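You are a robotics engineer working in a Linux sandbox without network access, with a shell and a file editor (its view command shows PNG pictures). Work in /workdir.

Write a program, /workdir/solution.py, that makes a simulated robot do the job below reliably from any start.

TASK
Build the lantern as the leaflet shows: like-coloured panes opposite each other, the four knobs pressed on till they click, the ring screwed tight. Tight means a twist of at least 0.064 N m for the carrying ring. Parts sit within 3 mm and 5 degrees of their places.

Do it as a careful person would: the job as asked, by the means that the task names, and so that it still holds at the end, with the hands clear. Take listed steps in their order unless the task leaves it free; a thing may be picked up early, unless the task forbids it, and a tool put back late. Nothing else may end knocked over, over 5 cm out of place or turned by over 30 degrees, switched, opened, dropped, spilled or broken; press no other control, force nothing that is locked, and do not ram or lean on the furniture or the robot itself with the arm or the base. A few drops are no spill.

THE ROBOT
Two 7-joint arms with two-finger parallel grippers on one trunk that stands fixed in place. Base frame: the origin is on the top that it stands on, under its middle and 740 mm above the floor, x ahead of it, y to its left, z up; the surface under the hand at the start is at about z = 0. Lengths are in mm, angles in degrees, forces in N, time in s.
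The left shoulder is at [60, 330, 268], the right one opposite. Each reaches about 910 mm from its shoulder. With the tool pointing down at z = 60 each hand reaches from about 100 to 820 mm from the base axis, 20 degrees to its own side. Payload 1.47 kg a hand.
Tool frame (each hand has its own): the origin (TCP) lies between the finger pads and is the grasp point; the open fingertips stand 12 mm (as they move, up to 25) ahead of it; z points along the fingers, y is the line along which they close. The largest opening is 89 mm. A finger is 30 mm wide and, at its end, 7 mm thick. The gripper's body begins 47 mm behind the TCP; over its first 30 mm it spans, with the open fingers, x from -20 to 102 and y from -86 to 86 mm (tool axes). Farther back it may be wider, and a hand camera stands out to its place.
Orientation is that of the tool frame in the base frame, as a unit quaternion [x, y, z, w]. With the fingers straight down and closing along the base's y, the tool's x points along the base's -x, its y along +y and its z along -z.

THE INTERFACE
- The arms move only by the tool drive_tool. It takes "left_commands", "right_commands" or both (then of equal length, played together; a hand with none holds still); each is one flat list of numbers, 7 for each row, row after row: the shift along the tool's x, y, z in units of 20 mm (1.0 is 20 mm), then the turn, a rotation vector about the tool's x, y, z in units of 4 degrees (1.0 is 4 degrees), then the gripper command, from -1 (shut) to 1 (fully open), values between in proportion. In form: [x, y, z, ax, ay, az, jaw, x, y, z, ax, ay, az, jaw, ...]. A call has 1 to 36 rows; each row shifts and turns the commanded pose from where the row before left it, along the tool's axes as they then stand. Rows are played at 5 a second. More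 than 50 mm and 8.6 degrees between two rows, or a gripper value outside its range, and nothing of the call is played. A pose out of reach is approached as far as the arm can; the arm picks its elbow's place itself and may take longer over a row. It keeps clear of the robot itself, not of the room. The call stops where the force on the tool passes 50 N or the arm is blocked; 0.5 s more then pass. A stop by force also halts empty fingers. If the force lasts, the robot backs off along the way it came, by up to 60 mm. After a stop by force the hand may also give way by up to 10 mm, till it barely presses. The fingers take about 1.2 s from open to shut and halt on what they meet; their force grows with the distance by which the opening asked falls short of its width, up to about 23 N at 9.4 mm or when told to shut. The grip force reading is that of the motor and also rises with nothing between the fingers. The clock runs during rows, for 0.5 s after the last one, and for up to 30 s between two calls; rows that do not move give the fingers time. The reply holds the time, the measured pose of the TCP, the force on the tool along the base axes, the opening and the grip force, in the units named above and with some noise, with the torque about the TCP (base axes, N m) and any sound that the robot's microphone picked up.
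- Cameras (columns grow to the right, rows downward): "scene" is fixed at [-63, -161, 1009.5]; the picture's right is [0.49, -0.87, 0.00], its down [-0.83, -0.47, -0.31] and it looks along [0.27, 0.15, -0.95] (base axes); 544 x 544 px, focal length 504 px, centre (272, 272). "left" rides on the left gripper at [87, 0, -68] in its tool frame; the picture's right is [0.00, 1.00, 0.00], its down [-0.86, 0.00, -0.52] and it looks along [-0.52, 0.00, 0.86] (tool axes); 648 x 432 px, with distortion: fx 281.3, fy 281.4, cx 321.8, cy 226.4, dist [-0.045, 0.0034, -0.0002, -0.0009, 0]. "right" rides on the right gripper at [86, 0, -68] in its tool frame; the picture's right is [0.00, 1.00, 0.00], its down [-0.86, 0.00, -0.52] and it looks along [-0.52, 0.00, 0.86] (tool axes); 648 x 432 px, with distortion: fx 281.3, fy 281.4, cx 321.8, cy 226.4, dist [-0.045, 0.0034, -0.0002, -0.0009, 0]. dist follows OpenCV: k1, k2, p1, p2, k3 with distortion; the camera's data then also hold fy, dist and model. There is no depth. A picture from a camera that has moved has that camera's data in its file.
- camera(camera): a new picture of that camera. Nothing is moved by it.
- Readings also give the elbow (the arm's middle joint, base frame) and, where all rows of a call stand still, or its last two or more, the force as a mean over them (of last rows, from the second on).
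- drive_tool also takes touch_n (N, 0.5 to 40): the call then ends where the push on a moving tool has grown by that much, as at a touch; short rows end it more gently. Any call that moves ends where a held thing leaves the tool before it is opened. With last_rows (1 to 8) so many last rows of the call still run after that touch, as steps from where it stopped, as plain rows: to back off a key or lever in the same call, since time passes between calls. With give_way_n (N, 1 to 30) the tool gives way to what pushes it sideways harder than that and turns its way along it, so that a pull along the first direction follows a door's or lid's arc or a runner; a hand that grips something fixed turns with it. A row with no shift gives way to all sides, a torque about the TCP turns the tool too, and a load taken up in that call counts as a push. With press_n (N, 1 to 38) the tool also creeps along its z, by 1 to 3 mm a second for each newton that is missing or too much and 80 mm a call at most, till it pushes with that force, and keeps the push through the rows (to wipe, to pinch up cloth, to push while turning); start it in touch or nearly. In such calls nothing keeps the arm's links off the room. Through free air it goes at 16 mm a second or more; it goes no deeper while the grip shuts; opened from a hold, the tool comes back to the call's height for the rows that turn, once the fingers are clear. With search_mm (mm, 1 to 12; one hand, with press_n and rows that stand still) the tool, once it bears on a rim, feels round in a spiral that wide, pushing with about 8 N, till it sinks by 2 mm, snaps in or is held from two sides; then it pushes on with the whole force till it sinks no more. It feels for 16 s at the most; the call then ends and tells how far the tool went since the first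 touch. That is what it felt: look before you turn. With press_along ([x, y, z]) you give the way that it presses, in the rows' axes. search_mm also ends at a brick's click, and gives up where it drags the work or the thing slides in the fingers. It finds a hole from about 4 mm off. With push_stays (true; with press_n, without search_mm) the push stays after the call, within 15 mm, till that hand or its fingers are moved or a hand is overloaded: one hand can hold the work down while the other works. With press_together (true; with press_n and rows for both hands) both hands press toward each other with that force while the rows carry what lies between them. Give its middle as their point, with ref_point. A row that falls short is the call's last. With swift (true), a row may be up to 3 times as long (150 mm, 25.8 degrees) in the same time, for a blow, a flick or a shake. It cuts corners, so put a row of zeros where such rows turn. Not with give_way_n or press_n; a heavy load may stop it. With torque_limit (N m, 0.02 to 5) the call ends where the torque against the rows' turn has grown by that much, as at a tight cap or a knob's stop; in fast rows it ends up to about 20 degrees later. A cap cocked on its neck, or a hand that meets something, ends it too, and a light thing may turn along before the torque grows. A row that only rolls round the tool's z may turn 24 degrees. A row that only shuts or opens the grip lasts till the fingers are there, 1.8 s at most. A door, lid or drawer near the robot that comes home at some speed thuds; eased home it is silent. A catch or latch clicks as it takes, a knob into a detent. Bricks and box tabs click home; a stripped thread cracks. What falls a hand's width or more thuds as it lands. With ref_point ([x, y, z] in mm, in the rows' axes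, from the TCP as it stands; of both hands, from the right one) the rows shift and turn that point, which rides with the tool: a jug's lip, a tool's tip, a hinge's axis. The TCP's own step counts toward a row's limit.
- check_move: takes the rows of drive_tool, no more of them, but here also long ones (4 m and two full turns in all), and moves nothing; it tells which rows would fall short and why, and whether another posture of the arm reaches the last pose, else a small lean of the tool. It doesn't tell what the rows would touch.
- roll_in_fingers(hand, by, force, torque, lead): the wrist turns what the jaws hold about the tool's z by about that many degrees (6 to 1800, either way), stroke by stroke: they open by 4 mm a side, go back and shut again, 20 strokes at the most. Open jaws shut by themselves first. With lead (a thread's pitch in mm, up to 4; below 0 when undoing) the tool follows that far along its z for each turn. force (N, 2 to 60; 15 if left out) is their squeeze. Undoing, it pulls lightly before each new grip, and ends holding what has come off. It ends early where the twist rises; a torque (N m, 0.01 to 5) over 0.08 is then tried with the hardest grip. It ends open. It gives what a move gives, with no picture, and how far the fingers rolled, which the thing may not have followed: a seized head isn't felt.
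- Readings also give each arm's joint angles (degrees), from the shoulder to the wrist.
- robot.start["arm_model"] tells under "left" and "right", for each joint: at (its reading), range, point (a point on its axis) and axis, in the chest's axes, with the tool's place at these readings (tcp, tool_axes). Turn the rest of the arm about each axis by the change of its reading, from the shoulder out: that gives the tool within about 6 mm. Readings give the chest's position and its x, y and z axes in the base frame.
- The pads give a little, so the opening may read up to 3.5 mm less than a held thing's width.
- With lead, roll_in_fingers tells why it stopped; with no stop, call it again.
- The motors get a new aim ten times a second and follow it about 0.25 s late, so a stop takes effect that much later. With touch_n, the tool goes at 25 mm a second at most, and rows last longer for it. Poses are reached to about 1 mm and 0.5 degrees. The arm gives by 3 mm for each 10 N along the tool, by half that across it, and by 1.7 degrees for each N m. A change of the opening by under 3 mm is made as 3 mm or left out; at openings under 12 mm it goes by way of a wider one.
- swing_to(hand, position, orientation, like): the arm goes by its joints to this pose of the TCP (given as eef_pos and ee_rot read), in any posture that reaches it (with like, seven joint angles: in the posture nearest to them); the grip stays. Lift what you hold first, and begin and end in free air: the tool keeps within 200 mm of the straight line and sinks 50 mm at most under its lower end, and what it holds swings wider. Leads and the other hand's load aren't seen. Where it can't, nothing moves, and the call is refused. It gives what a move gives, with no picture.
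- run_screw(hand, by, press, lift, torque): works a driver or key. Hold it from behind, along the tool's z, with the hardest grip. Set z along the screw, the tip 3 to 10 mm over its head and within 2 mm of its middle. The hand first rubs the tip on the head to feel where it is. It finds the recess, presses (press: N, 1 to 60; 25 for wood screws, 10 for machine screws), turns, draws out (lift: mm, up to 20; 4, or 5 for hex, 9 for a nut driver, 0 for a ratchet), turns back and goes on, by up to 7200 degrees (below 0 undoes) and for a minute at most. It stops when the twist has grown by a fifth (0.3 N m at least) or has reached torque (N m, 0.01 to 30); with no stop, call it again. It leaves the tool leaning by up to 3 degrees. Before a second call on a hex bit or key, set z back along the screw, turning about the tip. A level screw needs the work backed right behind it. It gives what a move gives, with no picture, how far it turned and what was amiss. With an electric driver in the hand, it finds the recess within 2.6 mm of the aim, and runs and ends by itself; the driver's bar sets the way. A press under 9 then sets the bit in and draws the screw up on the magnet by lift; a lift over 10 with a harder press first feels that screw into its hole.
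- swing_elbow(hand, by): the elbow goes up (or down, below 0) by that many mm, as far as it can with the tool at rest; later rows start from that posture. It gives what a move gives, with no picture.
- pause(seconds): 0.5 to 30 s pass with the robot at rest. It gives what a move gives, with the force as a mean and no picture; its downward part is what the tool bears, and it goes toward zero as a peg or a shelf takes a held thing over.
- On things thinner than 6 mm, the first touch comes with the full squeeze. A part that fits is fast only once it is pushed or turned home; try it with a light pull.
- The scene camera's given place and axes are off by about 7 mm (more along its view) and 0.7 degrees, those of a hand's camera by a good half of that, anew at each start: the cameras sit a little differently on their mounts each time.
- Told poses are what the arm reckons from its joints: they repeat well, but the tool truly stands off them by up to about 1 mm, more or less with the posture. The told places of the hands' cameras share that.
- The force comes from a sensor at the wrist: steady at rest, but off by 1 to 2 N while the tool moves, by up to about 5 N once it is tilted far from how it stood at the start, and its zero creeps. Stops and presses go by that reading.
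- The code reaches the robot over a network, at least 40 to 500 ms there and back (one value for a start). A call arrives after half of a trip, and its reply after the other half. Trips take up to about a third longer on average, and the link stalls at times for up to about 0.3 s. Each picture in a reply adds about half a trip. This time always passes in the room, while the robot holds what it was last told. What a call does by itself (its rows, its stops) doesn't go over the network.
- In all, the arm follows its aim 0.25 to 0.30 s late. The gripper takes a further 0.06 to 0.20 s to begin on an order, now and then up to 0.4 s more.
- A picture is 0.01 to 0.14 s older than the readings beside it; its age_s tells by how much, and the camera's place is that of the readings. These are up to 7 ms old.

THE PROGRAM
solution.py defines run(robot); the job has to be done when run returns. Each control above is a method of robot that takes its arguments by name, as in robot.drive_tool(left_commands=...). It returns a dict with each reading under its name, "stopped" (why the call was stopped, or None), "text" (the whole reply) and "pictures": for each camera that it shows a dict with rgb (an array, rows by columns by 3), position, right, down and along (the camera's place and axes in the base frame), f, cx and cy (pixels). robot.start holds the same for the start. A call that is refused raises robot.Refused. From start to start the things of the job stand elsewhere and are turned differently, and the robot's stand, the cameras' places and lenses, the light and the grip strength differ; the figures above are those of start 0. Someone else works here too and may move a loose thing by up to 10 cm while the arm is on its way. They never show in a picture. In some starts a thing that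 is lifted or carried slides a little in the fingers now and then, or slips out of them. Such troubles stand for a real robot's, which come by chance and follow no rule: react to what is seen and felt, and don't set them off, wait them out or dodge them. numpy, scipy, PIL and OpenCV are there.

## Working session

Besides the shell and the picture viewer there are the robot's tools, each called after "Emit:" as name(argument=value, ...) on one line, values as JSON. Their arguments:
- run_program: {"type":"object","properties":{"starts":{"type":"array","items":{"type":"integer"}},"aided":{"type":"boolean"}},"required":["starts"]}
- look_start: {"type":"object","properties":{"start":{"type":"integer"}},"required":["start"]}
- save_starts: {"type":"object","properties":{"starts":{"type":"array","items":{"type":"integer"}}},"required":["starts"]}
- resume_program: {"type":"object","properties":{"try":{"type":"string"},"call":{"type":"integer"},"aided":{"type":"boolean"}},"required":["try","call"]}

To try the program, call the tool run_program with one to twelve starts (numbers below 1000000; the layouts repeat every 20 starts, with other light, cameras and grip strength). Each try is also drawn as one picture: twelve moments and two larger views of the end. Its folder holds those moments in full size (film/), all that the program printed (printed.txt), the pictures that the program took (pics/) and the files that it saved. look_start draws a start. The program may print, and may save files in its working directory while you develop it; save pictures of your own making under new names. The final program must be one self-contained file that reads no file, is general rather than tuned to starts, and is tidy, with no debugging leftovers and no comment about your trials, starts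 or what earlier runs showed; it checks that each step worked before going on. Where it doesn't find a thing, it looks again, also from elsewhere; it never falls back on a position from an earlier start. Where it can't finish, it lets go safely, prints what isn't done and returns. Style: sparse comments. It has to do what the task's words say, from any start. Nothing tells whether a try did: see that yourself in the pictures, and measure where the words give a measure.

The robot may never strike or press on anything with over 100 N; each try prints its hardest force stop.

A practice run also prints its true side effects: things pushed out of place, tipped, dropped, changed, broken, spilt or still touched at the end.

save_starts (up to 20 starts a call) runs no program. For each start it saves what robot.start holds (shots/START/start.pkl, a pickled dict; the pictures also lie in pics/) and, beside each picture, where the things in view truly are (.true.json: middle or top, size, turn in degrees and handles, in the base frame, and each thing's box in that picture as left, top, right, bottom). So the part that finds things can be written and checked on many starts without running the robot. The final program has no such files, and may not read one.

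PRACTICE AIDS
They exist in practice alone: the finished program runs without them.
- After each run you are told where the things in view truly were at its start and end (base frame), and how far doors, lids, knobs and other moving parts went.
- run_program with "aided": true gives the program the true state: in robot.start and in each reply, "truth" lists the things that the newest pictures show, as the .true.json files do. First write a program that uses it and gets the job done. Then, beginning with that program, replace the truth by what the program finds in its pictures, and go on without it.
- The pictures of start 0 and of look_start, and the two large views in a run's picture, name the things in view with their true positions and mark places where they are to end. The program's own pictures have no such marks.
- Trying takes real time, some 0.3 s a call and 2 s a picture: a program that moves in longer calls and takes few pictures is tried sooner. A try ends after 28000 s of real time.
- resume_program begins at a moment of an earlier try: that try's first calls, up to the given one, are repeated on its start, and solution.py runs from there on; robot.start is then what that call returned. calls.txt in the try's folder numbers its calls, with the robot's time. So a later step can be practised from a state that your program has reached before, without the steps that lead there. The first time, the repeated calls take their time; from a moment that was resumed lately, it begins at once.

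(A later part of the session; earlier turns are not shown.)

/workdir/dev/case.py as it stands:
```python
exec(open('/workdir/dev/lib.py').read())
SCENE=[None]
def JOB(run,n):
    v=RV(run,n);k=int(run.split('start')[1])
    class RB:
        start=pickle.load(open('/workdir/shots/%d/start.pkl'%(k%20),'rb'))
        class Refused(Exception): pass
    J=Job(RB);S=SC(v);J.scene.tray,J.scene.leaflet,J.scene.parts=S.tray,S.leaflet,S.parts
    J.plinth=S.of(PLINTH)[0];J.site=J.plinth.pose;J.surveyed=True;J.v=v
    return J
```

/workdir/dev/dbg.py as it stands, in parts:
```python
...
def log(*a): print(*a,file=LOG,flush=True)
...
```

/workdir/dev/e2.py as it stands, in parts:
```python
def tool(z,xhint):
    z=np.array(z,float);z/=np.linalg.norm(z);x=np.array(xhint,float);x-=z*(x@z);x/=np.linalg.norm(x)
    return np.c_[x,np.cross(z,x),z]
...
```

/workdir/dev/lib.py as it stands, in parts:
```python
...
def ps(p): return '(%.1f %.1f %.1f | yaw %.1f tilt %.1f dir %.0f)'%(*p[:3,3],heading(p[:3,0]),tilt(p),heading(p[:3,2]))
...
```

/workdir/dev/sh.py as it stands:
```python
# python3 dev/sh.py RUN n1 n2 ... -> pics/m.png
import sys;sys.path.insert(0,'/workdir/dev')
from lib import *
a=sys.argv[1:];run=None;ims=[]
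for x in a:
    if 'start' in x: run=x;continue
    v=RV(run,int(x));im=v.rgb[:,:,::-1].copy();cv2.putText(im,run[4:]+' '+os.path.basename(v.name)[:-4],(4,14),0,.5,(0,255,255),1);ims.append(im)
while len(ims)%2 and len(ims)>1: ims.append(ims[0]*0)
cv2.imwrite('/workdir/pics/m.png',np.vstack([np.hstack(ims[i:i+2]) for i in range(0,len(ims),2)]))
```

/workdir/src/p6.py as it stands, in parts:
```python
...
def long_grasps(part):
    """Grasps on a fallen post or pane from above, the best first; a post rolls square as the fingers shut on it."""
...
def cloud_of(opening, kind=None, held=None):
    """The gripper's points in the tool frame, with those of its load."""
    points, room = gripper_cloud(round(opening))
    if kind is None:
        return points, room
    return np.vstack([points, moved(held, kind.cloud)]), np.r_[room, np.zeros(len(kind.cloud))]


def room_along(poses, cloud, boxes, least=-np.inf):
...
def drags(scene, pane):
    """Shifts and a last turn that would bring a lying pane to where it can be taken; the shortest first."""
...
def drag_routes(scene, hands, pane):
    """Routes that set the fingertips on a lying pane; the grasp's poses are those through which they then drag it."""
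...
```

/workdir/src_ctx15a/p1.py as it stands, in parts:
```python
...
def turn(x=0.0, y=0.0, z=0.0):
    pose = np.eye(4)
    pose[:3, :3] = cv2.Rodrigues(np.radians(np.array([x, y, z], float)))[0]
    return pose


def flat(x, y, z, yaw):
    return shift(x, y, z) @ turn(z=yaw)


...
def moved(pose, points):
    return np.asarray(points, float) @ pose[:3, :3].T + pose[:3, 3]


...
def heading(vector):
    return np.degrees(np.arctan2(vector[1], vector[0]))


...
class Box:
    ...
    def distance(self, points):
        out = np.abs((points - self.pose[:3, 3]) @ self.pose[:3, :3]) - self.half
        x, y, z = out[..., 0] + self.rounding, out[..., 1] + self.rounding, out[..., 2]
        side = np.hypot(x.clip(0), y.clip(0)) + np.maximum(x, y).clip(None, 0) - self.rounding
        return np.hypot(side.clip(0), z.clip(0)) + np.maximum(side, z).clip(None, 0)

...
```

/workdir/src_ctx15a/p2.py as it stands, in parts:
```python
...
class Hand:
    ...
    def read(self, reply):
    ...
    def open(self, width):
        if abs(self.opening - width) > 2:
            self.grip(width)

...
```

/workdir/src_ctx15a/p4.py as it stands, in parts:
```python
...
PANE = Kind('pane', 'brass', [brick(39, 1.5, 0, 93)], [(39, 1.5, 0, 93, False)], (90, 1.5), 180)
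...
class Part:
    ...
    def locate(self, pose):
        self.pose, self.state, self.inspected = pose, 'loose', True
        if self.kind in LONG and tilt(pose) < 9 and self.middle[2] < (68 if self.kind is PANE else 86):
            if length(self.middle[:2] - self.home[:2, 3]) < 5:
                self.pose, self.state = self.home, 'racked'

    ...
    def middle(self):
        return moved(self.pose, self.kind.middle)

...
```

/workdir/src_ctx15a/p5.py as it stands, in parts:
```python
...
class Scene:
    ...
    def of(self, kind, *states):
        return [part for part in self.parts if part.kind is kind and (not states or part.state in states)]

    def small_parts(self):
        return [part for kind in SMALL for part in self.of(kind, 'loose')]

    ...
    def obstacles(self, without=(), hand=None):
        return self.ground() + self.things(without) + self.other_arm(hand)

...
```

```bash
cd /workdir; cat > dev/lp.sh <<'EOF'
#!/bin/bash
# compact log from the first drop on
awk '/^DROP|slipped/{f=1} f' /workdir/runs/$1/log.txt | grep -E "^STEP|^DROP|^FAILED|^  drag|^  push|^  (loose|racked|fitted) (pane|post).*TRUE|Error" | grep -v "STEP search\|STEP separate" | sed -E 's/^STEP //; s/ @[0-9]+//; s/ +/ /g; s/\| yaw.*//; s/ at / /; s/ dir [-0-9]+//; s/ yaw [-0-9.]+$//; s/^FAILED (the )?/!!/; s/ pane//g; s/TRUE d//; s/(\.[0-9])//g' | cut -c1-70 | tr '\n' ';'; echo
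EOF
for k in 181 183 185 188 190 192 195 197; do echo "== $k"; bash dev/lp.sh 030_start$k; done
```

```text
== 181
DROP (373 -63 104 ;!!pane slipped ; racked [373 -63 62] tilt 0  [-0 -1 0] tilt 5;fetch;DROP (316 68 197 ;!!pane slipped ; loose [316 28 26] tilt 73  [-0 0 0] tilt 73;fetch;hand_over right;hand_over left;mount;DROP (287 182 186 ;!!pane slipped ; loose [284 185 99] tilt 2  [0 0 3] tilt 3;fetch;mount; fitted [245 137 96] tilt 0  [-0 -0 -0] tilt 0;fetch;mount; fitted [288 180 96] tilt 0  [-0 -0 -0] tilt 0;fetch;mount; fitted [331 138 96] tilt 0  [ 0 0 -0] tilt 0;
== 183
DROP (273 64 193 ;!!pane slipped ; loose [218 66 15. ] tilt 90  [-0 -0 1. ] tilt 90;fetch;hand_over right;mount;DROP (294 51 183 ;!!pane slipped ; loose [333 14 85] tilt 45  [ 0 -0 0] tilt 45;fetch;hand_over right;hand_over left;mount; fitted [291 55 96] tilt 0  [ 1 0 -0] tilt 0;fetch;mount;DROP (391 45 184 ;!!pane slipped ;fetch;DROP (372 -166 77 ;!!pane slipped ; loose [ 372. -196 67] tilt 36  [ 0. -0 0] tilt 37;fetch;hand_over right;mount; fitted [333. 99 96] tilt 0  [ 0. 0 -0] tilt 0;fetch;mount;DROP (325 27 179 ;!!pane slipped ; loose [473 -12 12] tilt 103  [-0 -0 0] tilt 77;fetch;hand_over left;mount; fitted [334 12 96] tilt 0  [-0 -0 -0] tilt 180;fetch; loose [447 37 14] tilt 103  [-0 -0 -0] tilt 103;!!no can be taken ;fetch;!!no can be taken ;fetch;!!no can be taken ;fetch;!!no can be taken ;fetch; loose [447 37 15] tilt 103  [-0 -0 0] tilt 103;fetch;!!no can be taken ;fetch;!!no can be taken ;fetch;!!no can be taken ;fetch;!!no can be taken ;fetch; loose [447 38. 15. ] tilt 103  [-0 0. 0. ] tilt 103;fetch;!!no can be taken ;fetch;!!no can be taken ;fetch;!!no can be taken ;fetch;!!no can be taken ;fetch; loose [448. 37 15. ] tilt 103  [-0. -0 0. ] tilt 103;fetch;!!no can be taken ;
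== 185
DROP (320 -105 197 ;!!pane slipped ;fetch;mount; fitted [274 -17 96] tilt 0  [-0 -0 -0] tilt 0; fitted [274 -17 96] tilt 0  [-0 -0 -0] tilt 0;fetch;DROP (324 -269 80 ;!!pane slipped ; loose [ 325. -283 70] tilt 15  [-1. -0 0] tilt 17;fetch;hand_over right;hand_over left;mount; fitted [316 26 96] tilt 0  [-0 -1 -0] tilt 0;fetch;mount; fitted [319. -58 96] tilt 0  [ 0. 0 -0] tilt 0;fetch;!!no can be taken ;fetch; loose [320. -68 -6] tilt 120  [ -1. 18 -60] tilt 26;!!no can be taken ;fetch;!!no can be taken ;fetch;!!no can be taken ;fetch; loose [318 -64 0] tilt 107  [ -2 22 -53] tilt 26;fetch;!!no can be taken ;fetch;!!no can be taken ;fetch;!!no can be taken ;fetch;!!no can be taken ;fetch; loose [318. -62 9] tilt 95  [ -3. 24 -44] tilt 26;fetch;!!no can be taken ;fetch;!!no can be taken ;fetch;!!no can be taken ;fetch;!!no can be taken ;fetch; loose [320. -86 54] tilt 25  [-1. 0 0] tilt 26;fetch;hand_over left;hand_over right;DROP (315 -179 162 ;
== 188
!!plinth slipped ;set_plinth;tidy burner;fetch burner;fetch burner;mount burner;fetch post; racked post [345 118 77] tilt 0  [ 0 0 -0] tilt 0;mount post; fitted post [321 -96. 96. ] tilt 0  [-0 -1. 0. ] tilt 0;fetch post; racked post [344 168 77] tilt 0  [ 0 0 -0] tilt 0;mount post; fitted post [319 -9 96. ] tilt 0  [-0 -0 0. ] tilt 0;fetch post; racked post [342 217 77] tilt 0  [-0 -0 -0] tilt 0;mount post; fitted post [235 -97 96. ] tilt 0  [-0 -0 0. ] tilt 0;fetch post; racked post [341 267 77] tilt 0  [-0 -0 -0] tilt 0;mount post; fitted post [233. -11 96. ] tilt 0  [-1. -0 0. ] tilt 0;tidy;fetch;DROP (321 -215 117 ;!!pane slipped ; loose [ 322 -245. 66] tilt 36  [-0 -1. -0] tilt 37;fetch;hand_over right;hand_over left;mount;DROP (222 -44 181 ;!!pane slipped ;fetch;DROP (301 -167 198 ;!!pane slipped ; loose [ 299.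 -153 27] tilt 72  [-1. -0 0] tilt 72;fetch;DROP (302 -157 197 ;!!pane slipped ; loose [ 288 -153 29] tilt 73  [-0 -0 -0] tilt 73;fetch;mount; fitted [275 -10 96] tilt 0  [-1 -0 -0] tilt 0;fetch;!!no can be taken ;fetch;!!no hand can get there ;fetch;!!no can be taken ;fetch;hand_over left;mount; fitted [278 -96 96] tilt 0  [-0 -0 -0] tilt 0;fetch;hand_over left;mount;!!pane does not go into its seat ;mount; fitted [234 -54 96] tilt 0  [ 0 -0 -0] tilt 0;fetch; loose [168 -43. 14] tilt 97  [-0 0. -0] tilt 97;!!no can be taken ;fetch; drag [168 -43. 14] (152 -43 36 ; loose [166 31 14. ] tilt 90  [-0 -0 0. ] tilt 90;fetch;hand_over left;!!pane slipped ; loose [250 -41 149. ] tilt 76  [-0 -0 0. ] tilt 76;fetch;hand_over right;mount; fitted [320 -51 96] tilt 0  [-0 0 -0] tilt 0;
== 190
DROP (339 -14 198 ;!!pane slipped ; loose [338 -57 33] tilt 90  [ 0 0 -0] tilt 90;fetch;DROP (356 -80 197 ;!!pane slipped ; loose [ 361 -112 36] tilt 93  [0 0 0] tilt 93;fetch;hand_over right;mount; fitted [302 2 96] tilt 0  [ 0 0 -0] tilt 0;fetch;DROP (370 -166 109 ;!!pane slipped ; racked [ 371 -167 62] tilt 0  [ 0 -1 0] tilt 5;fetch;mount; fitted [259 45 96] tilt 0  [-0 0 -0] tilt 0;fetch;hand_over right;hand_over left;mount; fitted [302 88 96] tilt 0  [ 0 -0 -0] tilt 0;fetch;DROP (371 -216 120 ;!!pane slipped ; loose [ 371 -231 70] tilt 16  [ 0 -0 0] tilt 17;fetch;mount; fitted [345 45 96] tilt 0  [-0 0 -0] tilt 0;
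== 192
!!post slipped ; loose post [246 171. 43] tilt 64  [ 0 -1. 0] tilt 64;fetch post;hand_over right post;hand_over left post;mount post; fitted post [248 129 96. ] tilt 0  [0 0 0. ] tilt 0;tidy;fetch;mount; fitted [249. 86. 96] tilt 0  [ 1. -0. -0] tilt 0;fetch;DROP (369 -117 129 ;!!pane slipped ; loose [ 370 -128 69] tilt 11  [ 0 -0 0] tilt 12;fetch;hand_over right;hand_over left;mount; fitted [334 86 96] tilt 0  [ 0 -0 -0] tilt 0;fetch;mount; fitted [291 129 96] tilt 0  [ 0 0 -0] tilt 0;fetch;mount; fitted [292 43 96] tilt 0  [ 0 0 -0] tilt 0;
== 195
!!knob slipped ;tidy plinth;put_down left;tidy plinth;put_down right;tidy plinth;set_plinth;tidy burner;fetch burner;fetch burner;mount burner;fetch post; racked post [351 165 77] tilt 0  [ 0 -0 -0] tilt 0;mount post; fitted post [323 -67 96. ] tilt 0  [ 0 -0 0. ] tilt 0;fetch post; racked post [351 215 77] tilt 0  [ 0 -0 -0] tilt 0;mount post; fitted post [323 19 96. ] tilt 0  [0 0 0. ] tilt 0;fetch post; racked post [352. 265 77] tilt 0  [ 1. -0 -0] tilt 0;mount post; fitted post [237 -66 96. ] tilt 0  [0 0 0. ] tilt 0;fetch post; racked post [351 315 77] tilt 0  [ 0 -0 -0] tilt 0;mount post; fitted post [237 19 96. ] tilt 0  [-0 -0 0. ] tilt 0;tidy;fetch;mount; fitted [237 -23 96] tilt 0  [-0 0 -0] tilt 0;fetch;DROP (306 -152 198 ;!!pane slipped ; loose [ 309 -122 43] tilt 78  [-0 0 0] tilt 78;fetch;hand_over left;mount; fitted [323 -24. 96] tilt 0  [ 0 1. -0] tilt 0;fetch;mount; fitted [281 19 96] tilt 0  [ 0 0 -0] tilt 0;fetch;mount;DROP (268 -57 178 ;!!pane slipped ; loose [282 -35 144] tilt 90  [-0 0 -0] tilt 90;fetch;hand_over left;mount; fitted [280 -67 96] tilt 0  [-0 -0 -0] tilt 0;
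== 197
!!pane slipped ; loose [ 328. -187 67. ] tilt 36  [ 0. -0 -0. ] tilt 37;fetch;hand_over left;hand_over right;!!no hand can get there ;hand_over right;hand_over left;!!no hand can get there ;hand_over left;hand_over right;!!no hand can get there ;hand_over right;hand_over left;hand_over right;hand_over left;hand_over right;!!no hand can get there ;hand_over right;
```

```bash
cd /workdir; grep -n -B3 "loose pane at \[447" runs/030_start183/log.txt | head -8 | cut -c1-160; grep -n -B4 "loose pane at \[320\. *-68" runs/030_start185/log.txt | cut -c1-160;  awk '/slipped/{f=1} f' runs/030_start197/log.txt | grep -v "^ *[0-9.]* [lr] " | head -70 | cut -c1-170
```

```text
988-  1223.6 l [459.   48.6 136.7] e [ 0.5 -0.3 -0.3] F [0.  0.7 0. ] Tz 0.03 op 88.8 
989-  pic 118_view
990-  found pane (492.9 33.7 3.9 | yaw 85.1 tilt 76.6 dir 175) matched 0.79
991:  loose pane at [447.8  37.8  14.7] tilt 103 dir -5 TRUE d [-0.2 -0.2 -0.3] tilt 103 yaw 85.0
--
1017-  1274.7 l [447.1  38.1 110. ] e [ 0.8  0.2 -0.3] F [ 0.   0.8 -0.1] Tz -0.01 op 88.8 
1018-  pic 123_view
1019-  found pane (402.8 41.9 25.8 | yaw -94.9 tilt 103.3 dir -5) matched 0.83
799- route right cost 13.9 (354.9 -27.6 226.5 | yaw 45.0 tilt 172.0 dir 45) [ 46. -15.   0. 133.  -0.  54.   1.]
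800-  1153.3 r [354.7 -27.5 225.7] e [-0.2  0.1 -0.8] F [ 0.1 -0.1  0.1] Tz -0.02 op 88.8 
801-  pic 116_view
802-  found pane (319.0 -28.4 -33.3 | yaw 1.8 tilt 60.3 dir -89) matched 0.51
803:  loose pane at [320.  -68.8  -6.3] tilt 120 dir 91 TRUE d [ -1.   18.2 -60.3] tilt 26 yaw 2.0
FAILED the pane slipped 
STEP search pane @460
 route left cost 0.2 (289.3 -158.1 207.2 | yaw 180.0 tilt 172.0 dir 180) [  62.   17.    0.   97.    7.   70. -121.]
  pic 048_view
 route left cost 1.0 (327.2 -196.1 207.2 | yaw -90.0 tilt 172.0 dir -90) [ 62.  18.   0.  97.   4.  58. -30.]
  pic 049_view
 route left cost 1.9 (365.2 -158.1 207.2 | yaw -0.0 tilt 172.0 dir -0) [61. 18. -0. 97. -8. 61. 64.]
  pic 050_view
  found pane (328.2 -215.2 104.4 | yaw 0.7 tilt 144.0 dir 90) matched 0.58
 route left cost 0.3 (326.6 -187.8 162.1 | yaw -0.0 tilt 172.0 dir -0) [66. 20. -0. 95. -8. 62. 69.]
  pic 051_view
 route left cost 1.0 (328.0 -186.4 162.1 | yaw -90.0 tilt 172.0 dir -90) [ 61.  17.   0. 100.   5.  56. -31.]
  pic 052_view
  found pane (327.5 -160.2 29.4 | yaw 0.6 tilt 36.1 dir -89) matched 0.56
  loose pane at [ 328.  -187.6   67. ] tilt 36 dir -89 TRUE d [ 0.  -0.6 -0. ] tilt 37 yaw 1.0
STEP fetch pane @491
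 route left cost 25.3 (328.1 -184.4 85.2 | yaw -89.4 tilt 171.1 dir -92) [ 61.  15.   0.  96.   5.  62. -31.]
STEP hand_over left pane @522
  pic 053_cross_pane
  load pane [ 0.  0. -0.] [0. 0. 0.] q 0.00
  held pane at [ 327.7 -186.4  121.6] tilt 36 dir -89 TRUE d [-0.3 -0.4  0.6] tilt 37 yaw 1.0
 route left cost 4.2 (427.7 16.6 236.9 | yaw 65.1 tilt 112.5 dir -115) [  5.  11.   0. 114.  60.  92.  51.]
  pic 054_offer_pane
  load pane [-0.  0. -0.] [-0.  0.  0.] q 0.00
  held pane at [420.1  -0.2 229.8] tilt 112 dir 65 TRUE d [ 0.1 -0.2 -0.2] tilt 114 yaw 155.0
 route right cost 5.4 (406.2 -30.1 243.4 | yaw 155.2 tilt 112.6 dir 65) [  1. -15.   0. 149. -90. -56. -39.]
STEP separate right @554
STEP hand_over right pane @560
  pic 055_cross_pane
  load pane [-0. -0. -0.] [ 0. -0.  0.] q 0.00
  held pane at [398.5 -45.9 318.1] tilt 112 dir 65 TRUE d [0.5 1.1 0.1] tilt 113 yaw 155.0
 route right cost 9.0 (420.0 -35.6 229.9 | yaw 180.0 tilt 90.1 dir 90) [ -4.   2.  -0. 144.  87.  92. 124.]
   refused [ 20. -30.  -0. 109.  -2.  18.  42.] it found no way there; nothing moved
   refused [ 20. -30.  -0. 109.  -0. 101. -25.] it found no way there; nothing moved
   refused [ 20. -30.  -0. 109.  87.  92. 124.] it found no way there; nothing moved
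   refused [ 20. -30.  -0. 109.  -0. 101. -25.] it found no way there; nothing moved
   refused [ -17.  -38.  -19.  120.  -11.   97. -153.] it found no way there; nothing moved
   no flight [ 19.3 -30.1   0.2 109.4 -89.7 -55.9 -39.1] [ -3.8   2.3  -0.2 144.   86.6  92.2 123.6]
 route right cost 9.5 (419.9 -35.6 229.9 | yaw 180.0 tilt 90.1 dir 90) [ -4.   2.  -0. 144.  87.  92. 154.]
   refused [ 20. -30.  -0. 109.  -2.  18.  57.] it found no way there; nothing moved
   refused [ 20. -30.  -0. 109.  -0. 101. -25.] it found no way there; nothing moved
   refused [ 20. -30.  -0. 109.  87.  92. 154.] it found no way there; nothing moved
   refused [ 20. -30.  -0. 109.  -0. 101. -25.] it found no way there; nothing moved
   refused [ -17.  -38.  -19.  120.  -11.   97. -153.] it found no way there; nothing moved
   no flight [ 19.3 -30.1   0.2 109.4 -89.7 -55.9 -39.1] [ -3.8   1.8  -0.2 144.   86.6  92.2 154.1]
 route right cost 9.9 (405.0 -32.3 229.9 | yaw 155.0 tilt 90.1 dir 65) [ 15. -30.  -5. 171. 117.  67.  93.]
   refused [ 15. -30.  -5. 171. 117.  67.  93.] it found no way there; nothing moved
   refused [ 20. -30.  -0. 109.  14.   5.  27.] it found no way there; nothing moved
   refused [ 20. -30.  -0. 109.  -0. 101. -25.] it found no way there; nothing moved
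   refused [ 20. -30.  -0. 109. 117.  67.  93.] it found no way there; nothing moved
   refused [ 20. -30.  -0. 109.  -0. 101. -25.] it found no way there; nothing moved
   refused [ -17.  -38.  -19.  120.  -11.   97. -153.] it found no way there; nothing moved
   no flight [ 19.3 -30.1   0.2 109.4 -89.7 -55.9 -39.1] [ 14.6 -30.1  -5.1 170.7 117.3  66.8  92.8]
 route right cost 9.9 (435.0 -32.3 229.9 | yaw -155.0 tilt 90.1 dir 115) [ -3.  23.   1. 116.  69. 107. 128.]
   refused [ 20. -30.  -0. 109. -11.  26.  45.] it found no way there; nothing moved
   refused [ 20. -30.  -0. 109.  -0. 101. -25.] it found no way there; nothing moved
   refused [ 20. -30.  -0. 109.  69. 107. 128.] it found no way there; nothing moved
   refused [ 20. -30.  -0. 109.  -0. 101. -25.] it found no way there; nothing moved
   refused [ -17.  -38.  -19.  120.  -11.   97. -153.] it found no way there; nothing moved
   no flight [ 19.3 -30.1   0.2 109.4 -89.7 -55.9 -39.1] [ -3.4  22.8   1.2 115.6  68.6 107.3 128.4]
 route right cost 10.7 (435.0 -32.3 229.9 | yaw -155.0 tilt 90.1 dir 115) [  2.  23.  -4. 115.  70. 109. 158.]
   refused [ 20. -30.  -0. 109. -10.  27.  60.] it found no way there; nothing moved
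   refused [ 20. -30.  -0. 109.  -0. 101. -25.] it found no way there; nothing moved
   refused [ 20. -30.  -0. 109.  70. 109. 158.] it found no way there; nothing moved
   refused [ 20. -30.  -0. 109.  -0. 101. -25.] it found no way there; nothing moved
   refused [ -17.  -38.  -19.  120.  -11.   97. -153.] it found no way there; nothing moved
   no flight [ 19.3 -30.1   0.2 109.4 -89.7 -55.9 -39.1] [  1.7  23.   -4.4 114.8  70.  109.1 158.4]
 route right cost 10.8 (420.0 -35.6 229.9 | yaw 180.0 tilt 90.1 dir 90) [ -4.   2.  -0. 144.  87.  92. 124.]
   refused [ 20. -30.  -0. 109.  -2.  18.  42.] it found no way there; nothing moved
   refused [ 20. -30.  -0. 109.  -0. 101. -25.] it found no way there; nothing moved
```

```bash
cd /workdir; awk '/slipped/{f=1} f' runs/030_start197/log.txt | grep -v "refused\|no flight" | awk '/STEP fetch/{f=1} f' | awk '/^ route/{r=$0;next} {if(r){print r;r=""}print}' | grep -v "^ *[0-9.]* [lr] .*op [0-9.]* $" | cut -c1-175 | sed -E 's/ e \[.*op / op /' | head -90
```

```text
STEP fetch pane @491
 route left cost 25.3 (328.1 -184.4 85.2 | yaw -89.4 tilt 171.1 dir -92) [ 61.  15.   0.  96.   5.  62. -31.]
  516.2 l [ 327.5 -184.9   85.9] op 88.8 {'touch_n': 5}
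STEP hand_over left pane @522
  pic 053_cross_pane
  load pane [ 0.  0. -0.] [0. 0. 0.] q 0.00
  held pane at [ 327.7 -186.4  121.6] tilt 36 dir -89 TRUE d [-0.3 -0.4  0.6] tilt 37 yaw 1.0
 route left cost 4.2 (427.7 16.6 236.9 | yaw 65.1 tilt 112.5 dir -115) [  5.  11.   0. 114.  60.  92.  51.]
  530.8 l [455.1  75.5 274.6] op 78.0 {'swing': [5.0, 11.0, 0.0, 114.0, 60.0, 92.0, 51.0]}
  pic 054_offer_pane
  load pane [-0.  0. -0.] [-0.  0.  0.] q 0.00
  held pane at [420.1  -0.2 229.8] tilt 112 dir 65 TRUE d [ 0.1 -0.2 -0.2] tilt 114 yaw 155.0
 route right cost 5.4 (406.2 -30.1 243.4 | yaw 155.2 tilt 112.6 dir 65) [  1. -15.   0. 149. -90. -56. -39.]
  538.9 r [385.2 -76.5 331.8] op 32.4 {'swing': [1.0, -15.0, 0.0, 149.0, -90.0, -56.0, -39.0]}
  546.7 r [406.3 -29.7 243.1] op 22.4 {'touch_n': 5}
STEP separate right @554
  559.6 l [250.  539.5 400.2] op 88.8 {'swing': [-17.0, -38.0, -19.0, 120.0, -11.0, 97.0, -153.0]}
STEP hand_over right pane @560
  pic 055_cross_pane
  load pane [-0. -0. -0.] [ 0. -0.  0.] q 0.00
  held pane at [398.5 -45.9 318.1] tilt 112 dir 65 TRUE d [0.5 1.1 0.1] tilt 113 yaw 155.0
 route right cost 9.0 (420.0 -35.6 229.9 | yaw 180.0 tilt 90.1 dir 90) [ -4.   2.  -0. 144.  87.  92. 124.]
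  567.1 r [256.3   1.5 701.3] op 3.2 {'swing': [20.0, -30.0, -0.0, 109.0, -90.0, -56.0, -39.0]}
  569.1 r [255.6   1.8 702.4] op 3.2 {'swing': [20.0, -30.0, -0.0, 109.0, -90.0, -56.0, -39.0]}
 route right cost 9.5 (419.9 -35.6 229.9 | yaw 180.0 tilt 90.1 dir 90) [ -4.   2.  -0. 144.  87.  92. 154.]
  571.0 r [255.6   1.8 702.4] op 3.2 {'swing': [20.0, -30.0, -0.0, 109.0, -90.0, -56.0, -39.0]}
  572.3 r [255.6   1.8 702.4] op 3.2 {'swing': [20.0, -30.0, -0.0, 109.0, -90.0, -56.0, -39.0]}
 route right cost 9.9 (405.0 -32.3 229.9 | yaw 155.0 tilt 90.1 dir 65) [ 15. -30.  -5. 171. 117.  67.  93.]
  574.7 r [255.6   1.8 702.4] op 3.2 {'swing': [20.0, -30.0, -0.0, 109.0, -90.0, -56.0, -39.0]}
  575.9 r [255.6   1.8 702.4] op 3.2 {'swing': [20.0, -30.0, -0.0, 109.0, -90.0, -56.0, -39.0]}
 route right cost 9.9 (435.0 -32.3 229.9 | yaw -155.0 tilt 90.1 dir 115) [ -3.  23.   1. 116.  69. 107. 128.]
  577.9 r [255.6   1.8 702.4] op 3.2 {'swing': [20.0, -30.0, -0.0, 109.0, -90.0, -56.0, -39.0]}
  579.1 r [255.6   1.8 702.4] op 3.2 {'swing': [20.0, -30.0, -0.0, 109.0, -90.0, -56.0, -39.0]}
 route right cost 10.7 (435.0 -32.3 229.9 | yaw -155.0 tilt 90.1 dir 115) [  2.  23.  -4. 115.  70. 109. 158.]
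  581.1 r [255.6   1.8 702.4] op 3.2 {'swing': [20.0, -30.0, -0.0, 109.0, -90.0, -56.0, -39.0]}
  582.4 r [255.6   1.8 702.4] op 3.2 {'swing': [20.0, -30.0, -0.0, 109.0, -90.0, -56.0, -39.0]}
 route right cost 10.8 (420.0 -35.6 229.9 | yaw 180.0 tilt 90.1 dir 90) [ -4.   2.  -0. 144.  87.  92. 124.]
  584.6 r [255.6   1.8 702.4] op 3.2 {'swing': [20.0, -30.0, -0.0, 109.0, -90.0, -56.0, -39.0]}
  585.9 r [255.6   1.8 702.4] op 3.2 {'swing': [20.0, -30.0, -0.0, 109.0, -90.0, -56.0, -39.0]}
 route right cost 11.5 (435.0 -32.3 229.9 | yaw -155.0 tilt 90.1 dir 115) [ -3.  23.   1. 116.  69. 107. 128.]
  588.1 r [255.6   1.8 702.4] op 3.2 {'swing': [20.0, -30.0, -0.0, 109.0, -90.0, -56.0, -39.0]}
  589.4 r [255.6   1.8 702.4] op 3.2 {'swing': [20.0, -30.0, -0.0, 109.0, -90.0, -56.0, -39.0]}
 route right cost 11.7 (405.0 -32.3 229.9 | yaw 155.0 tilt 90.1 dir 65) [ 15. -30.  -5. 171. 117.  67.  93.]
  591.7 r [255.6   1.8 702.4] op 3.2 {'swing': [20.0, -30.0, -0.0, 109.0, -90.0, -56.0, -39.0]}
  593.0 r [255.6   1.8 702.4] op 3.2 {'swing': [20.0, -30.0, -0.0, 109.0, -90.0, -56.0, -39.0]}
 route right cost 12.0 (404.9 -32.2 229.9 | yaw 155.0 tilt 90.1 dir 65) [ 14. -26.  -5. 171. 118.  69. 120.]
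  595.4 r [255.6   1.8 702.4] op 3.2 {'swing': [20.0, -30.0, -0.0, 109.0, -90.0, -56.0, -39.0]}
  596.6 r [255.6   1.8 702.4] op 3.2 {'swing': [20.0, -30.0, -0.0, 109.0, -90.0, -56.0, -39.0]}
 route right cost 12.4 (435.0 -32.3 229.9 | yaw -155.0 tilt 90.1 dir 115) [  2.  23.  -4. 115.  70. 109. 158.]
  598.7 r [255.6   1.8 702.4] op 3.2 {'swing': [20.0, -30.0, -0.0, 109.0, -90.0, -56.0, -39.0]}
  600.0 r [255.6   1.8 702.4] op 3.2 {'swing': [20.0, -30.0, -0.0, 109.0, -90.0, -56.0, -39.0]}
 route right cost 12.7 (404.9 -32.2 229.9 | yaw 155.0 tilt 90.1 dir 65) [ 14. -27.  -5. 171. 118.  69. 150.]
  602.5 r [255.6   1.8 702.4] op 3.2 {'swing': [20.0, -30.0, -0.0, 109.0, -90.0, -56.0, -39.0]}
  603.7 r [255.6   1.8 702.4] op 3.2 {'swing': [20.0, -30.0, -0.0, 109.0, -90.0, -56.0, -39.0]}
 route right cost 14.4 (435.0 -32.3 230.0 | yaw -155.0 tilt 90.0 dir 115) [ -19.   24.   19.  114.   66.  102. -168.]
  605.7 r [255.6   1.8 702.4] op 3.2 {'swing': [20.0, -30.0, -0.0, 109.0, -90.0, -56.0, -39.0]}
  607.0 r [255.6   1.8 702.4] op 3.2 {'swing': [20.0, -30.0, -0.0, 109.0, -90.0, -56.0, -39.0]}
FAILED no hand can get there 
STEP hand_over right pane @560
  pic 056_cross_pane
  load pane [-0.  0. -0.] [ 0. -0.  0.] q 0.00
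  held pane at [264.1  36.1 706.4] tilt 84 dir 76 TRUE d [0.1 1.1 0.4] tilt 84 yaw 159.0
 route right cost 2.2 (409.2 -28.3 248.7 | yaw 180.0 tilt 121.9 dir 69) [   1.  -10.    1.  143. -102.  -54.  -68.]
  615.5 r [388.2 -83.9 296.9] op 3.2 {'swing': [1.0, -10.0, 1.0, 143.0, -102.0, -54.0, -68.0]}
  pic 057_offer_pane
  load pane [ 0.  0. -0.] [-0. -0. -0.] q 0.00
  held pane at [420.3   0.3 230.8] tilt 122 dir 69 TRUE d [ 2.3 -1.7  2.8] tilt 123 yaw -178.0
 route left cost 5.1 (417.0 8.7 236.6 | yaw -123.2 tilt 122.0 dir -69) [   6.  -11.    2.  129. -110.  -53.   42.]
  624.6 l [400.1  52.4 358.5] op 88.8 {'swing': [6.0, -11.0, 2.0, 129.0, -110.0, -53.0, 42.0]}
  631.5 l [416.7   8.4 236.5] op 88.8 {'touch_n': 5}
STEP separate left @635
  645.3 r [ 249.6 -539.9  400.2] op 20.0 {'swing': [-17.0, -38.0, -19.0, 120.0, -11.0, 97.0, -153.0]}
STEP hand_over left pane @647
  pic 058_cross_pane
  load pane [-1.  -0.9  0.9] [-0.3 -1.3 -0. ] q 0.54
  held pane at [404.9  43.4 350.6] tilt 122 dir 70 TRUE d [-0.1 -0.6 -0.4] tilt 123 yaw -179.0
 route left cost 3.8 (415.6 148.4 237.2 | yaw 66.9 tilt 132.3 dir -56) [  7. -50.   0. 161.  51.  46.  56.]
FAILED no hand can get there 
STEP hand_over left pane @647
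  pic 059_cross_pane
  load pane [-0.1 -0.2 -0. ] [-0.1 -0.2  0.1] q 0.64
  held pane at [405.   43.6 350.7] tilt 123 dir 70 TRUE d [-0.  -0.4 -0.3] tilt 123 yaw -179.0
 route left cost 2.6 (415.8 8.4 237.5 | yaw -123.3 tilt 122.4 dir -70) [   5.   -7.    0.  141. -100.  -51.   21.]
  679.0 l [395.   64.5 284.8] op 78.4 {'swing': [5.0, -7.0, 0.0, 141.0, -100.0, -51.0, 21.0]}
  pic 060_offer_pane
  load pane [ 0.1  0.  -0.1] [-0.   0.1  0. ] q 0.61
  held pane at [420.   -0.3 229.7] tilt 122 dir 70 TRUE d [-0.  -0.3 -0.3] tilt 122 yaw -180.0
 route right cost 5.8 (409.3 -28.8 248.7 | yaw -179.9 tilt 122.2 dir 70) [   3.  -12.    2.  131. -110.  -55.  -51.]
  687.8 r [393.  -71.7 351.1] op 20.0 {'swing': [3.0, -12.0, 2.0, 131.0, -110.0, -55.0, -51.0]}
  694.5 r [409.7 -28.6 248.1] op 20.0 {'touch_n': 5}
```

```bash
cd /workdir; sed -n 1,74p src/p2.py; grep -h "swing" runs/030_start*/log.txt runs/024_start*/log.txt | grep -o "'swing': .*" | awk -F, '$6+0<0' | sort | uniq -c | sort -rn | head -20
```

```text
# ---------------------------------------------------------------- the arms

def flipped(joints):
    return abs(joints[4]) > 100 and joints[5] < 10


class Arm:
    """The kinematics of one arm, for many postures at once."""

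    def __init__(self, model, chest):
        self.home, self.limits = np.array(model['at']), np.array(model['range'])
        self.points = np.array(model['point']) + chest
        self.axes = np.array(model['axis']) / length(model['axis'])[:, None]
        self.tool = shift(*(model['tcp'] + chest))
        self.tool[:3, :3] = Rotation.from_matrix(np.array(model['tool_axes']).T).as_matrix()

    def forward(self, joints):
        """The tool's poses, and a point on each joint's axis with that axis."""
        joints = np.atleast_2d(joints)
        poses, points, axes = np.tile(np.eye(4), (len(joints), 1, 1)), [], []
        for point, axis, angles in zip(self.points, self.axes, np.radians(joints - self.home).T):
            points.append(poses[:, :3, :3] @ point + poses[:, :3, 3])
            axes.append(poses[:, :3, :3] @ axis)
            cross, angles = np.cross(np.eye(3), axis), angles[:, None, None]
            poses[:, :3, :3] = poses[:, :3, :3] @ (np.eye(3) + np.sin(angles) * cross + (1 - np.cos(angles)) * cross @ cross)
            poses[:, :3, 3] = points[-1] - poses[:, :3, :3] @ point
        return poses @ self.tool, np.stack(points, 1), np.stack(axes, 1)

    def strain(self, joints):
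        """How awkward a posture is, and the slope of that."""
        low = np.maximum(0, self.limits[:, 0] + 25 - joints)
        high = np.maximum(0, joints - self.limits[:, 1] + 25)
        weights = np.array([0, 0.3, 1, 0, 0.1, 0, 0])
        return (weights * joints ** 2 + 8 * low ** 2 + 8 * high ** 2).sum(-1) / 1e3, weights * joints + 8 * (high - low)

    def solve(self, pose, seeds, rounds=40):
        joints = np.array(np.atleast_2d(seeds), float)
        for left in range(rounds, 0, -1):
            poses, points, axes = self.forward(joints)
            twist = Rotation.from_matrix(pose[:3, :3] @ poses[:, :3, :3].transpose(0, 2, 1)).as_rotvec()
            error = np.c_[pose[:3, 3] - poses[:, :3, 3], 200 * twist]
            slopes = np.concatenate([np.cross(axes, poses[:, None, :3, 3] - points), 200 * axes], 2)
            undo = slopes @ np.linalg.inv(slopes.transpose(0, 2, 1) @ slopes + 50 * np.eye(6))
            change = np.degrees(undo @ error[..., None])
            if left > 6:
                ease = -0.25 * self.strain(joints)[1][..., None]
                change += np.clip(ease - undo @ slopes.transpose(0, 2, 1) @ ease, -60, 60)
            change = change[..., 0] * np.minimum(1, 20 / np.abs(change).max(1).clip(1e-9))
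            joints = np.clip(joints + change, self.limits[:, 0] + 3, self.limits[:, 1] - 3)
        return joints[length(error) < 1]

    def postures(self, pose):
        """The distinct postures that reach a pose, the easiest first."""
        swivel = heading(pose[:3, 3] - 215 * pose[:3, 2] - self.points[0]) * self.axes[0, 2]
        wrists = ((0, 50), (0, -30), (90, 60), (-90, 60), (150, 60), (-150, 60))
        joints = self.solve(pose, [(swivel, 0, 0, 120, *wrist, roll) for wrist in wrists for roll in (-120, 0, 120)])
        found = []
        for posture in joints[np.argsort(self.strain(joints)[0])]:
            if all(np.abs(posture - other).max() > 25 for other in found):
                found.append(posture)
        return found

    def balls(self, joints):
        """Balls that hold the forearm and the wrist in these postures: their middles and radii."""
        tools, points, axes = self.forward(joints)
        elbow, wrist, tail = points[:, 3], points[:, 5], tools[:, :3, 3] - 250 * tools[:, :3, 2]
        forearm = axes[:, 4] * ((elbow - wrist) * axes[:, 4]).sum(1, keepdims=True)
        middles = [elbow] + [wrist + forearm * share for share in span(1, 0, 0.2)]
        middles += [(wrist + tail) / 2, tail, tail + 40 * tools[:, :3, 2]]
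        return np.vstack(middles), np.repeat([70, 65, 65, 68, 78, 84, 84, 68, 60, 54], len(tools))


class Hand:
    """One hand: its readings, the pose it was last told and what it holds."""
     24 'swing': [20.0, -30.0, -0.0, 109.0, -90.0, -56.0, -39.0]}
      3 'swing': [1.0, -10.0, 1.0, 143.0, -102.0, -54.0, -68.0]}
      2 'swing': [6.0, -11.0, 2.0, 129.0, -110.0, -53.0, 42.0]}
      1 'swing': [86.0, 35.0, -38.0, 63.0, -160.0, -88.0, 53.0]}
      1 'swing': [68.0, -24.0, 13.0, 146.0, 71.0, -25.0, 93.0]}
      1 'swing': [60.0, -9.0, 1.0, 156.0, 21.0, -33.0, -46.0]}
      1 'swing': [6.0, -11.0, 2.0, 129.0, -110.0, -53.0, 41.0]}
      1 'swing': [6.0, -11.0, 2.0, 129.0, -110.0, -52.0, 42.0]}
      1 'swing': [52.0, -20.0, -5.0, 158.0, -41.0, -23.0, 27.0]}
      1 'swing': [52.0, -2.0, -0.0, 158.0, -1.0, -46.0, -32.0]}
      1 'swing': [5.0, -7.0, 0.0, 141.0, -100.0, -51.0, 21.0]}
      1 'swing': [5.0, -28.0, 8.0, 138.0, -119.0, -39.0, -9.0]}
      1 'swing': [44.0, -37.0, -7.0, 171.0, -13.0, -11.0, 150.0]}
      1 'swing': [4.0, -7.0, 0.0, 143.0, -98.0, -51.0, 19.0]}
      1 'swing': [4.0, -7.0, 0.0, 143.0, -98.0, -51.0, 18.0]}
      1 'swing': [3.0, -17.0, 3.0, 135.0, -113.0, -51.0, -9.0]}
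      1 'swing': [3.0, -12.0, 2.0, 131.0, -110.0, -55.0, -51.0]}
      1 'swing': [20.0, -30.0, -0.0, 109.0, 51.0, -7.0, 121.0]}
      1 'swing': [2.0, -13.0, 2.0, 132.0, -110.0, -55.0, -52.0]}
      1 'swing': [2.0, -13.0, 2.0, 132.0, -109.0, -55.0, -52.0]}
```

```bash
cd /workdir; grep -h "swing" runs/02[78]_start*/log.txt | grep -o "'swing': .*" | tr -d '[]}' | awk -F, '$6+0<10 && ($5>60||$5<-60)' | sort | uniq -c | sort -rn | head; awk '/^DROP/{f=1} f' runs/030_start185/log.txt | grep -E "pic|found|STEP|DROP|FAILED" | head -32 | cut -c1-110 | tr '\n' ';'; echo;  awk '/1100\./{f=1} f' runs/030_start185/log.txt | grep -E "pic|found" | cut -c1-110 | tr '\n' ';'
cat > dev/u7.py <<'EOF'
exec(open('/workdir/dev/case.py').read())
J=JOB('030_start183',118);S=J.scene
pane=[p for p in S.of(PANE,'lost')][0]
pose=flat(492.9,33.7,3.9,175)@turn(y=76.6)@turn(z=-90);pane.locate(pose);print(ps(pose),pane.middle,ps(S.tray),ps(S.leaflet),ps(J.plinth.pose))
print([(p.kind.name,p.middle.round()) for p in S.small_parts()])
D=list(islice(drags(S,pane),10));print([(c[2][:2,3].round().tolist(),round(heading(c[3][:3,0]))) for c in D])
print(len(list(islice(drag_routes(S,J.hands,pane),3))))
G=long_grasps(pane);boxes=S.obstacles([pane])
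L=[(min(room_along([g.tool],cloud_of(o),boxes) for o in (g.width,g.opening)),i) for i,g in enumerate(G)]
for _,k in sorted(L)[::-1][:4]:
        g=G[k];out=[]
        for o in (g.width,g.opening):
            P,R=cloud_of(o)
            for b in boxes:
                d=b.distance(moved(g.tool,P))-R;i=d.argmin()
                if d[i]<1: out.append('%.1f box%s pt%s'%(d[i],b.pose[:3,3].round().astype(int).tolist(),P[i].round().astype(int).tolist()))
        print('   w%.0f o%.0f'%(g.width,g.opening),g.tool[:3,2],'dig',g.dig,out)
EOF
python3 dev/u7.py; python3 dev/sh.py 030_start183 118 117
```

```text
      1 'swing': 79.0, -34.0, -28.0, 148.0, 155.0, -67.0, -69.0
      1 'swing': 135.0, 8.0, -32.0, 165.0, 73.0, -86.0, -7.0
      1 'swing': -6.0, 10.0, 22.0, 156.0, -76.0, -81.0, 13.0
      1 'swing': -6.0, -38.0, 6.0, 155.0, -143.0, -69.0, 72.0
      1 'swing': -33.0, -40.0, 27.0, 150.0, -153.0, -64.0, 114.0
      1 'swing': -3.0, 9.0, 20.0, 157.0, -75.0, -81.0, 14.0
      1 'swing': -3.0, 2.0, 19.0, 167.0, -73.0, -84.0, 11.0
      1 'swing': -28.0, 8.0, 22.0, 158.0, -95.0, -85.0, 15.0
      1 'swing': -27.0, 8.0, 22.0, 157.0, -95.0, -85.0, 16.0
      1 'swing': -26.0, 8.0, 22.0, 157.0, -94.0, -85.0, 15.0
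DROP pane (320.2 -105.5 197.9 | yaw 1.6 tilt 0.3 dir -62);FAILED the pane slipped ;STEP search pane @556;  pic 056_view;  pic 057_view;  pic 058_view;  found pane (319.5 -16.7 32.4 | yaw 1.2 tilt 102.7 dir -89) matched 0.00;  pic 059_view;  pic 060_view;  found pane (321.2 -107.1 11.8 | yaw 1.4 tilt 70.4 dir 91) matched 0.00;  pic 061_sweep;  pic 062_sweep;  pic 063_sweep;  pic 064_sweep;  pic 065_sweep;  pic 066_sweep;  pic 067_sweep;  pic 068_sweep;  pic 069_sweep;  pic 070_sweep;  pic 071_sweep;  pic 072_sweep;  found pane (321.2 -106.0 9.5 | yaw -3.2 tilt 95.2 dir 86) matched 0.42;  pic 073_view;  pic 074_view;  found pane (270.4 -79.3 -6.6 | yaw -80.5 tilt 99.3 dir 2) matched 0.40;STEP fetch pane @631;STEP mount pane @631;  pic 075_over_pane;  pic 076_done_pane;  pic 077_view;  pic 078_view;
(492.9 33.7 3.9 | yaw 85.0 tilt 76.6 dir 175) [447.84  37.64  14.68] (331.5 96.1 0.0 | yaw 0.2 tilt 0.0 dir -102) (508.2 172.3 0.0 | yaw 5.5 tilt 0.0 dir 132) (334.2 55.6 12.0 | yaw 0.9 tilt 0.0 dir 0)
[('knob', array([ 306., -237.,   20.])), ('knob', array([170., 100.,   8.])), ('knob', array([250., 219.,  20.])), ('knob', array([ 407., -250.,   20.])), ('ring', array([410., 180.,  18.]))]
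[]
0
   w78 o84 [-0.23  0.02 -0.97] dig 2.7 ['-3.1 box[378, 13, 98] pt[105, -20, -53]', '-3.1 box[378, 13, 98] pt[105, -20, -53]']
   w78 o89 [-0.23  0.02 -0.97] dig 2.7 ['-3.1 box[378, 13, 98] pt[105, -20, -53]', '-3.1 box[378, 13, 98] pt[105, -20, -53]']
   w78 o84 [-0.47  0.04 -0.88] dig 0.0 ['-0.3 box[332, 96, -4] pt[-5, -39, 16]', '-3.6 box[378, 13, 98] pt[105, -20, -53]', '0.5 box[332, 96, -4] pt[-9, -49, 14]', '-3.6 box[378, 13, 98] pt[105, -20, -53]']
   w78 o89 [-0.47  0.04 -0.88] dig 0.0 ['-0.3 box[332, 96, -4] pt[-5, -39, 16]', '-3.6 box[378, 13, 98] pt[105, -20, -53]', '-3.6 box[378, 13, 98] pt[105, -20, -53]']
```

View /workdir/pics/m.png

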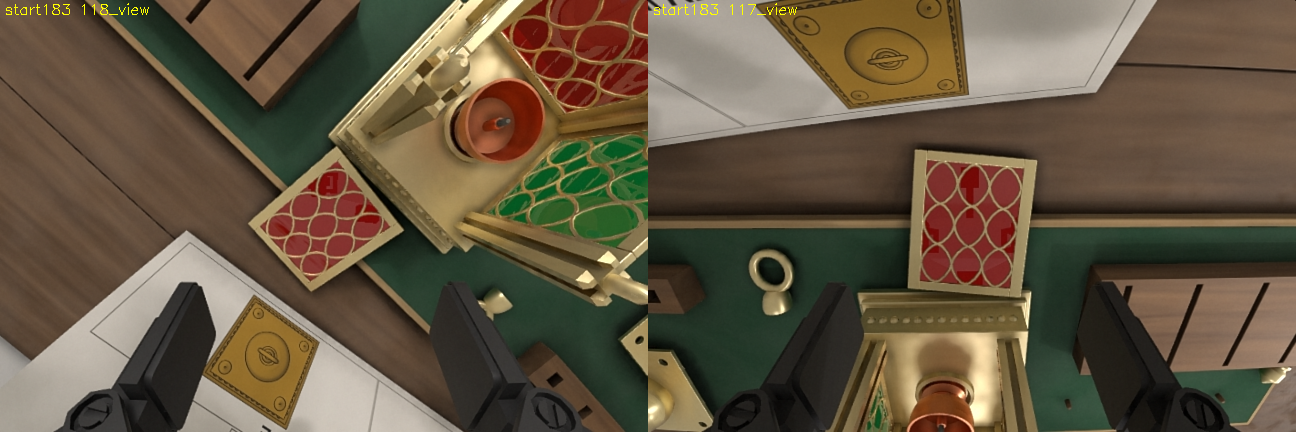

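```bash
cd /workdir; python3 dev/sh.py 030_start185 56 57 58 59; sed -n 165,196p src/p4.py
```

```text
    swing = np.degrees(1 / kind.half[2])
    level_axis = turn(z=heading(pose[:3, 2]))[:3, 1]

    def posed(step):
        x, y, yaw, z, lean, roll = np.r_[step, np.zeros(6 - len(step))]
        about = flat(x, y, z, yaw * swing) @ turn(*level_axis * lean * swing)
        return shift(*middle) @ about @ shift(*-middle) @ pose @ turn(z=6 * roll)

    return fit_outline(patches, posed, (5 if kind.symmetric else 6) if free else 3)


def hunt(fields, kind, places):
    """The pose at which a post or a pane best explains each picture's maps of brass and glass, by a random search."""
    rng = np.random.default_rng(len(places))
    if kind is POST:
        sketch = grid([0], [0], span(-58, 58, 5))
    else:
        sketch = np.vstack([upright(rectangle((-35, 35), (-43.5, 43.5), 0, 12), 0)[:, :3],
                            grid(span(-26, 26, 13), [0], span(-35, 35, 12))])
    layers = ((kind is PANE) & (np.abs(sketch) < (30, 1, 40)).all(1)).astype(int)

    def values(points, blur):
        return [view.sample(cv2.GaussianBlur(field, (0, 0), blur), view.project(points)) for view, field in fields.items()]

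    def scores(middles, turns, blur):
        points, total = sketch @ turns.transpose(0, 2, 1) + middles[:, None], 0
        for view, seen in zip(fields, values(points, blur)):
            rays = np.einsum('ni,nij->nj', middles - view.origin, turns)
            area = (length(rays[:, :2]) if kind is POST else np.abs(rays[:, 1])) / length(rays)
            total = total + (0.3 + 0.7 * area) * seen[:, np.arange(len(layers)), layers].mean(1)
        return total - 0.1 * (kind.half[1] - 2 - points[..., 2].min(1)).clip(0)
```

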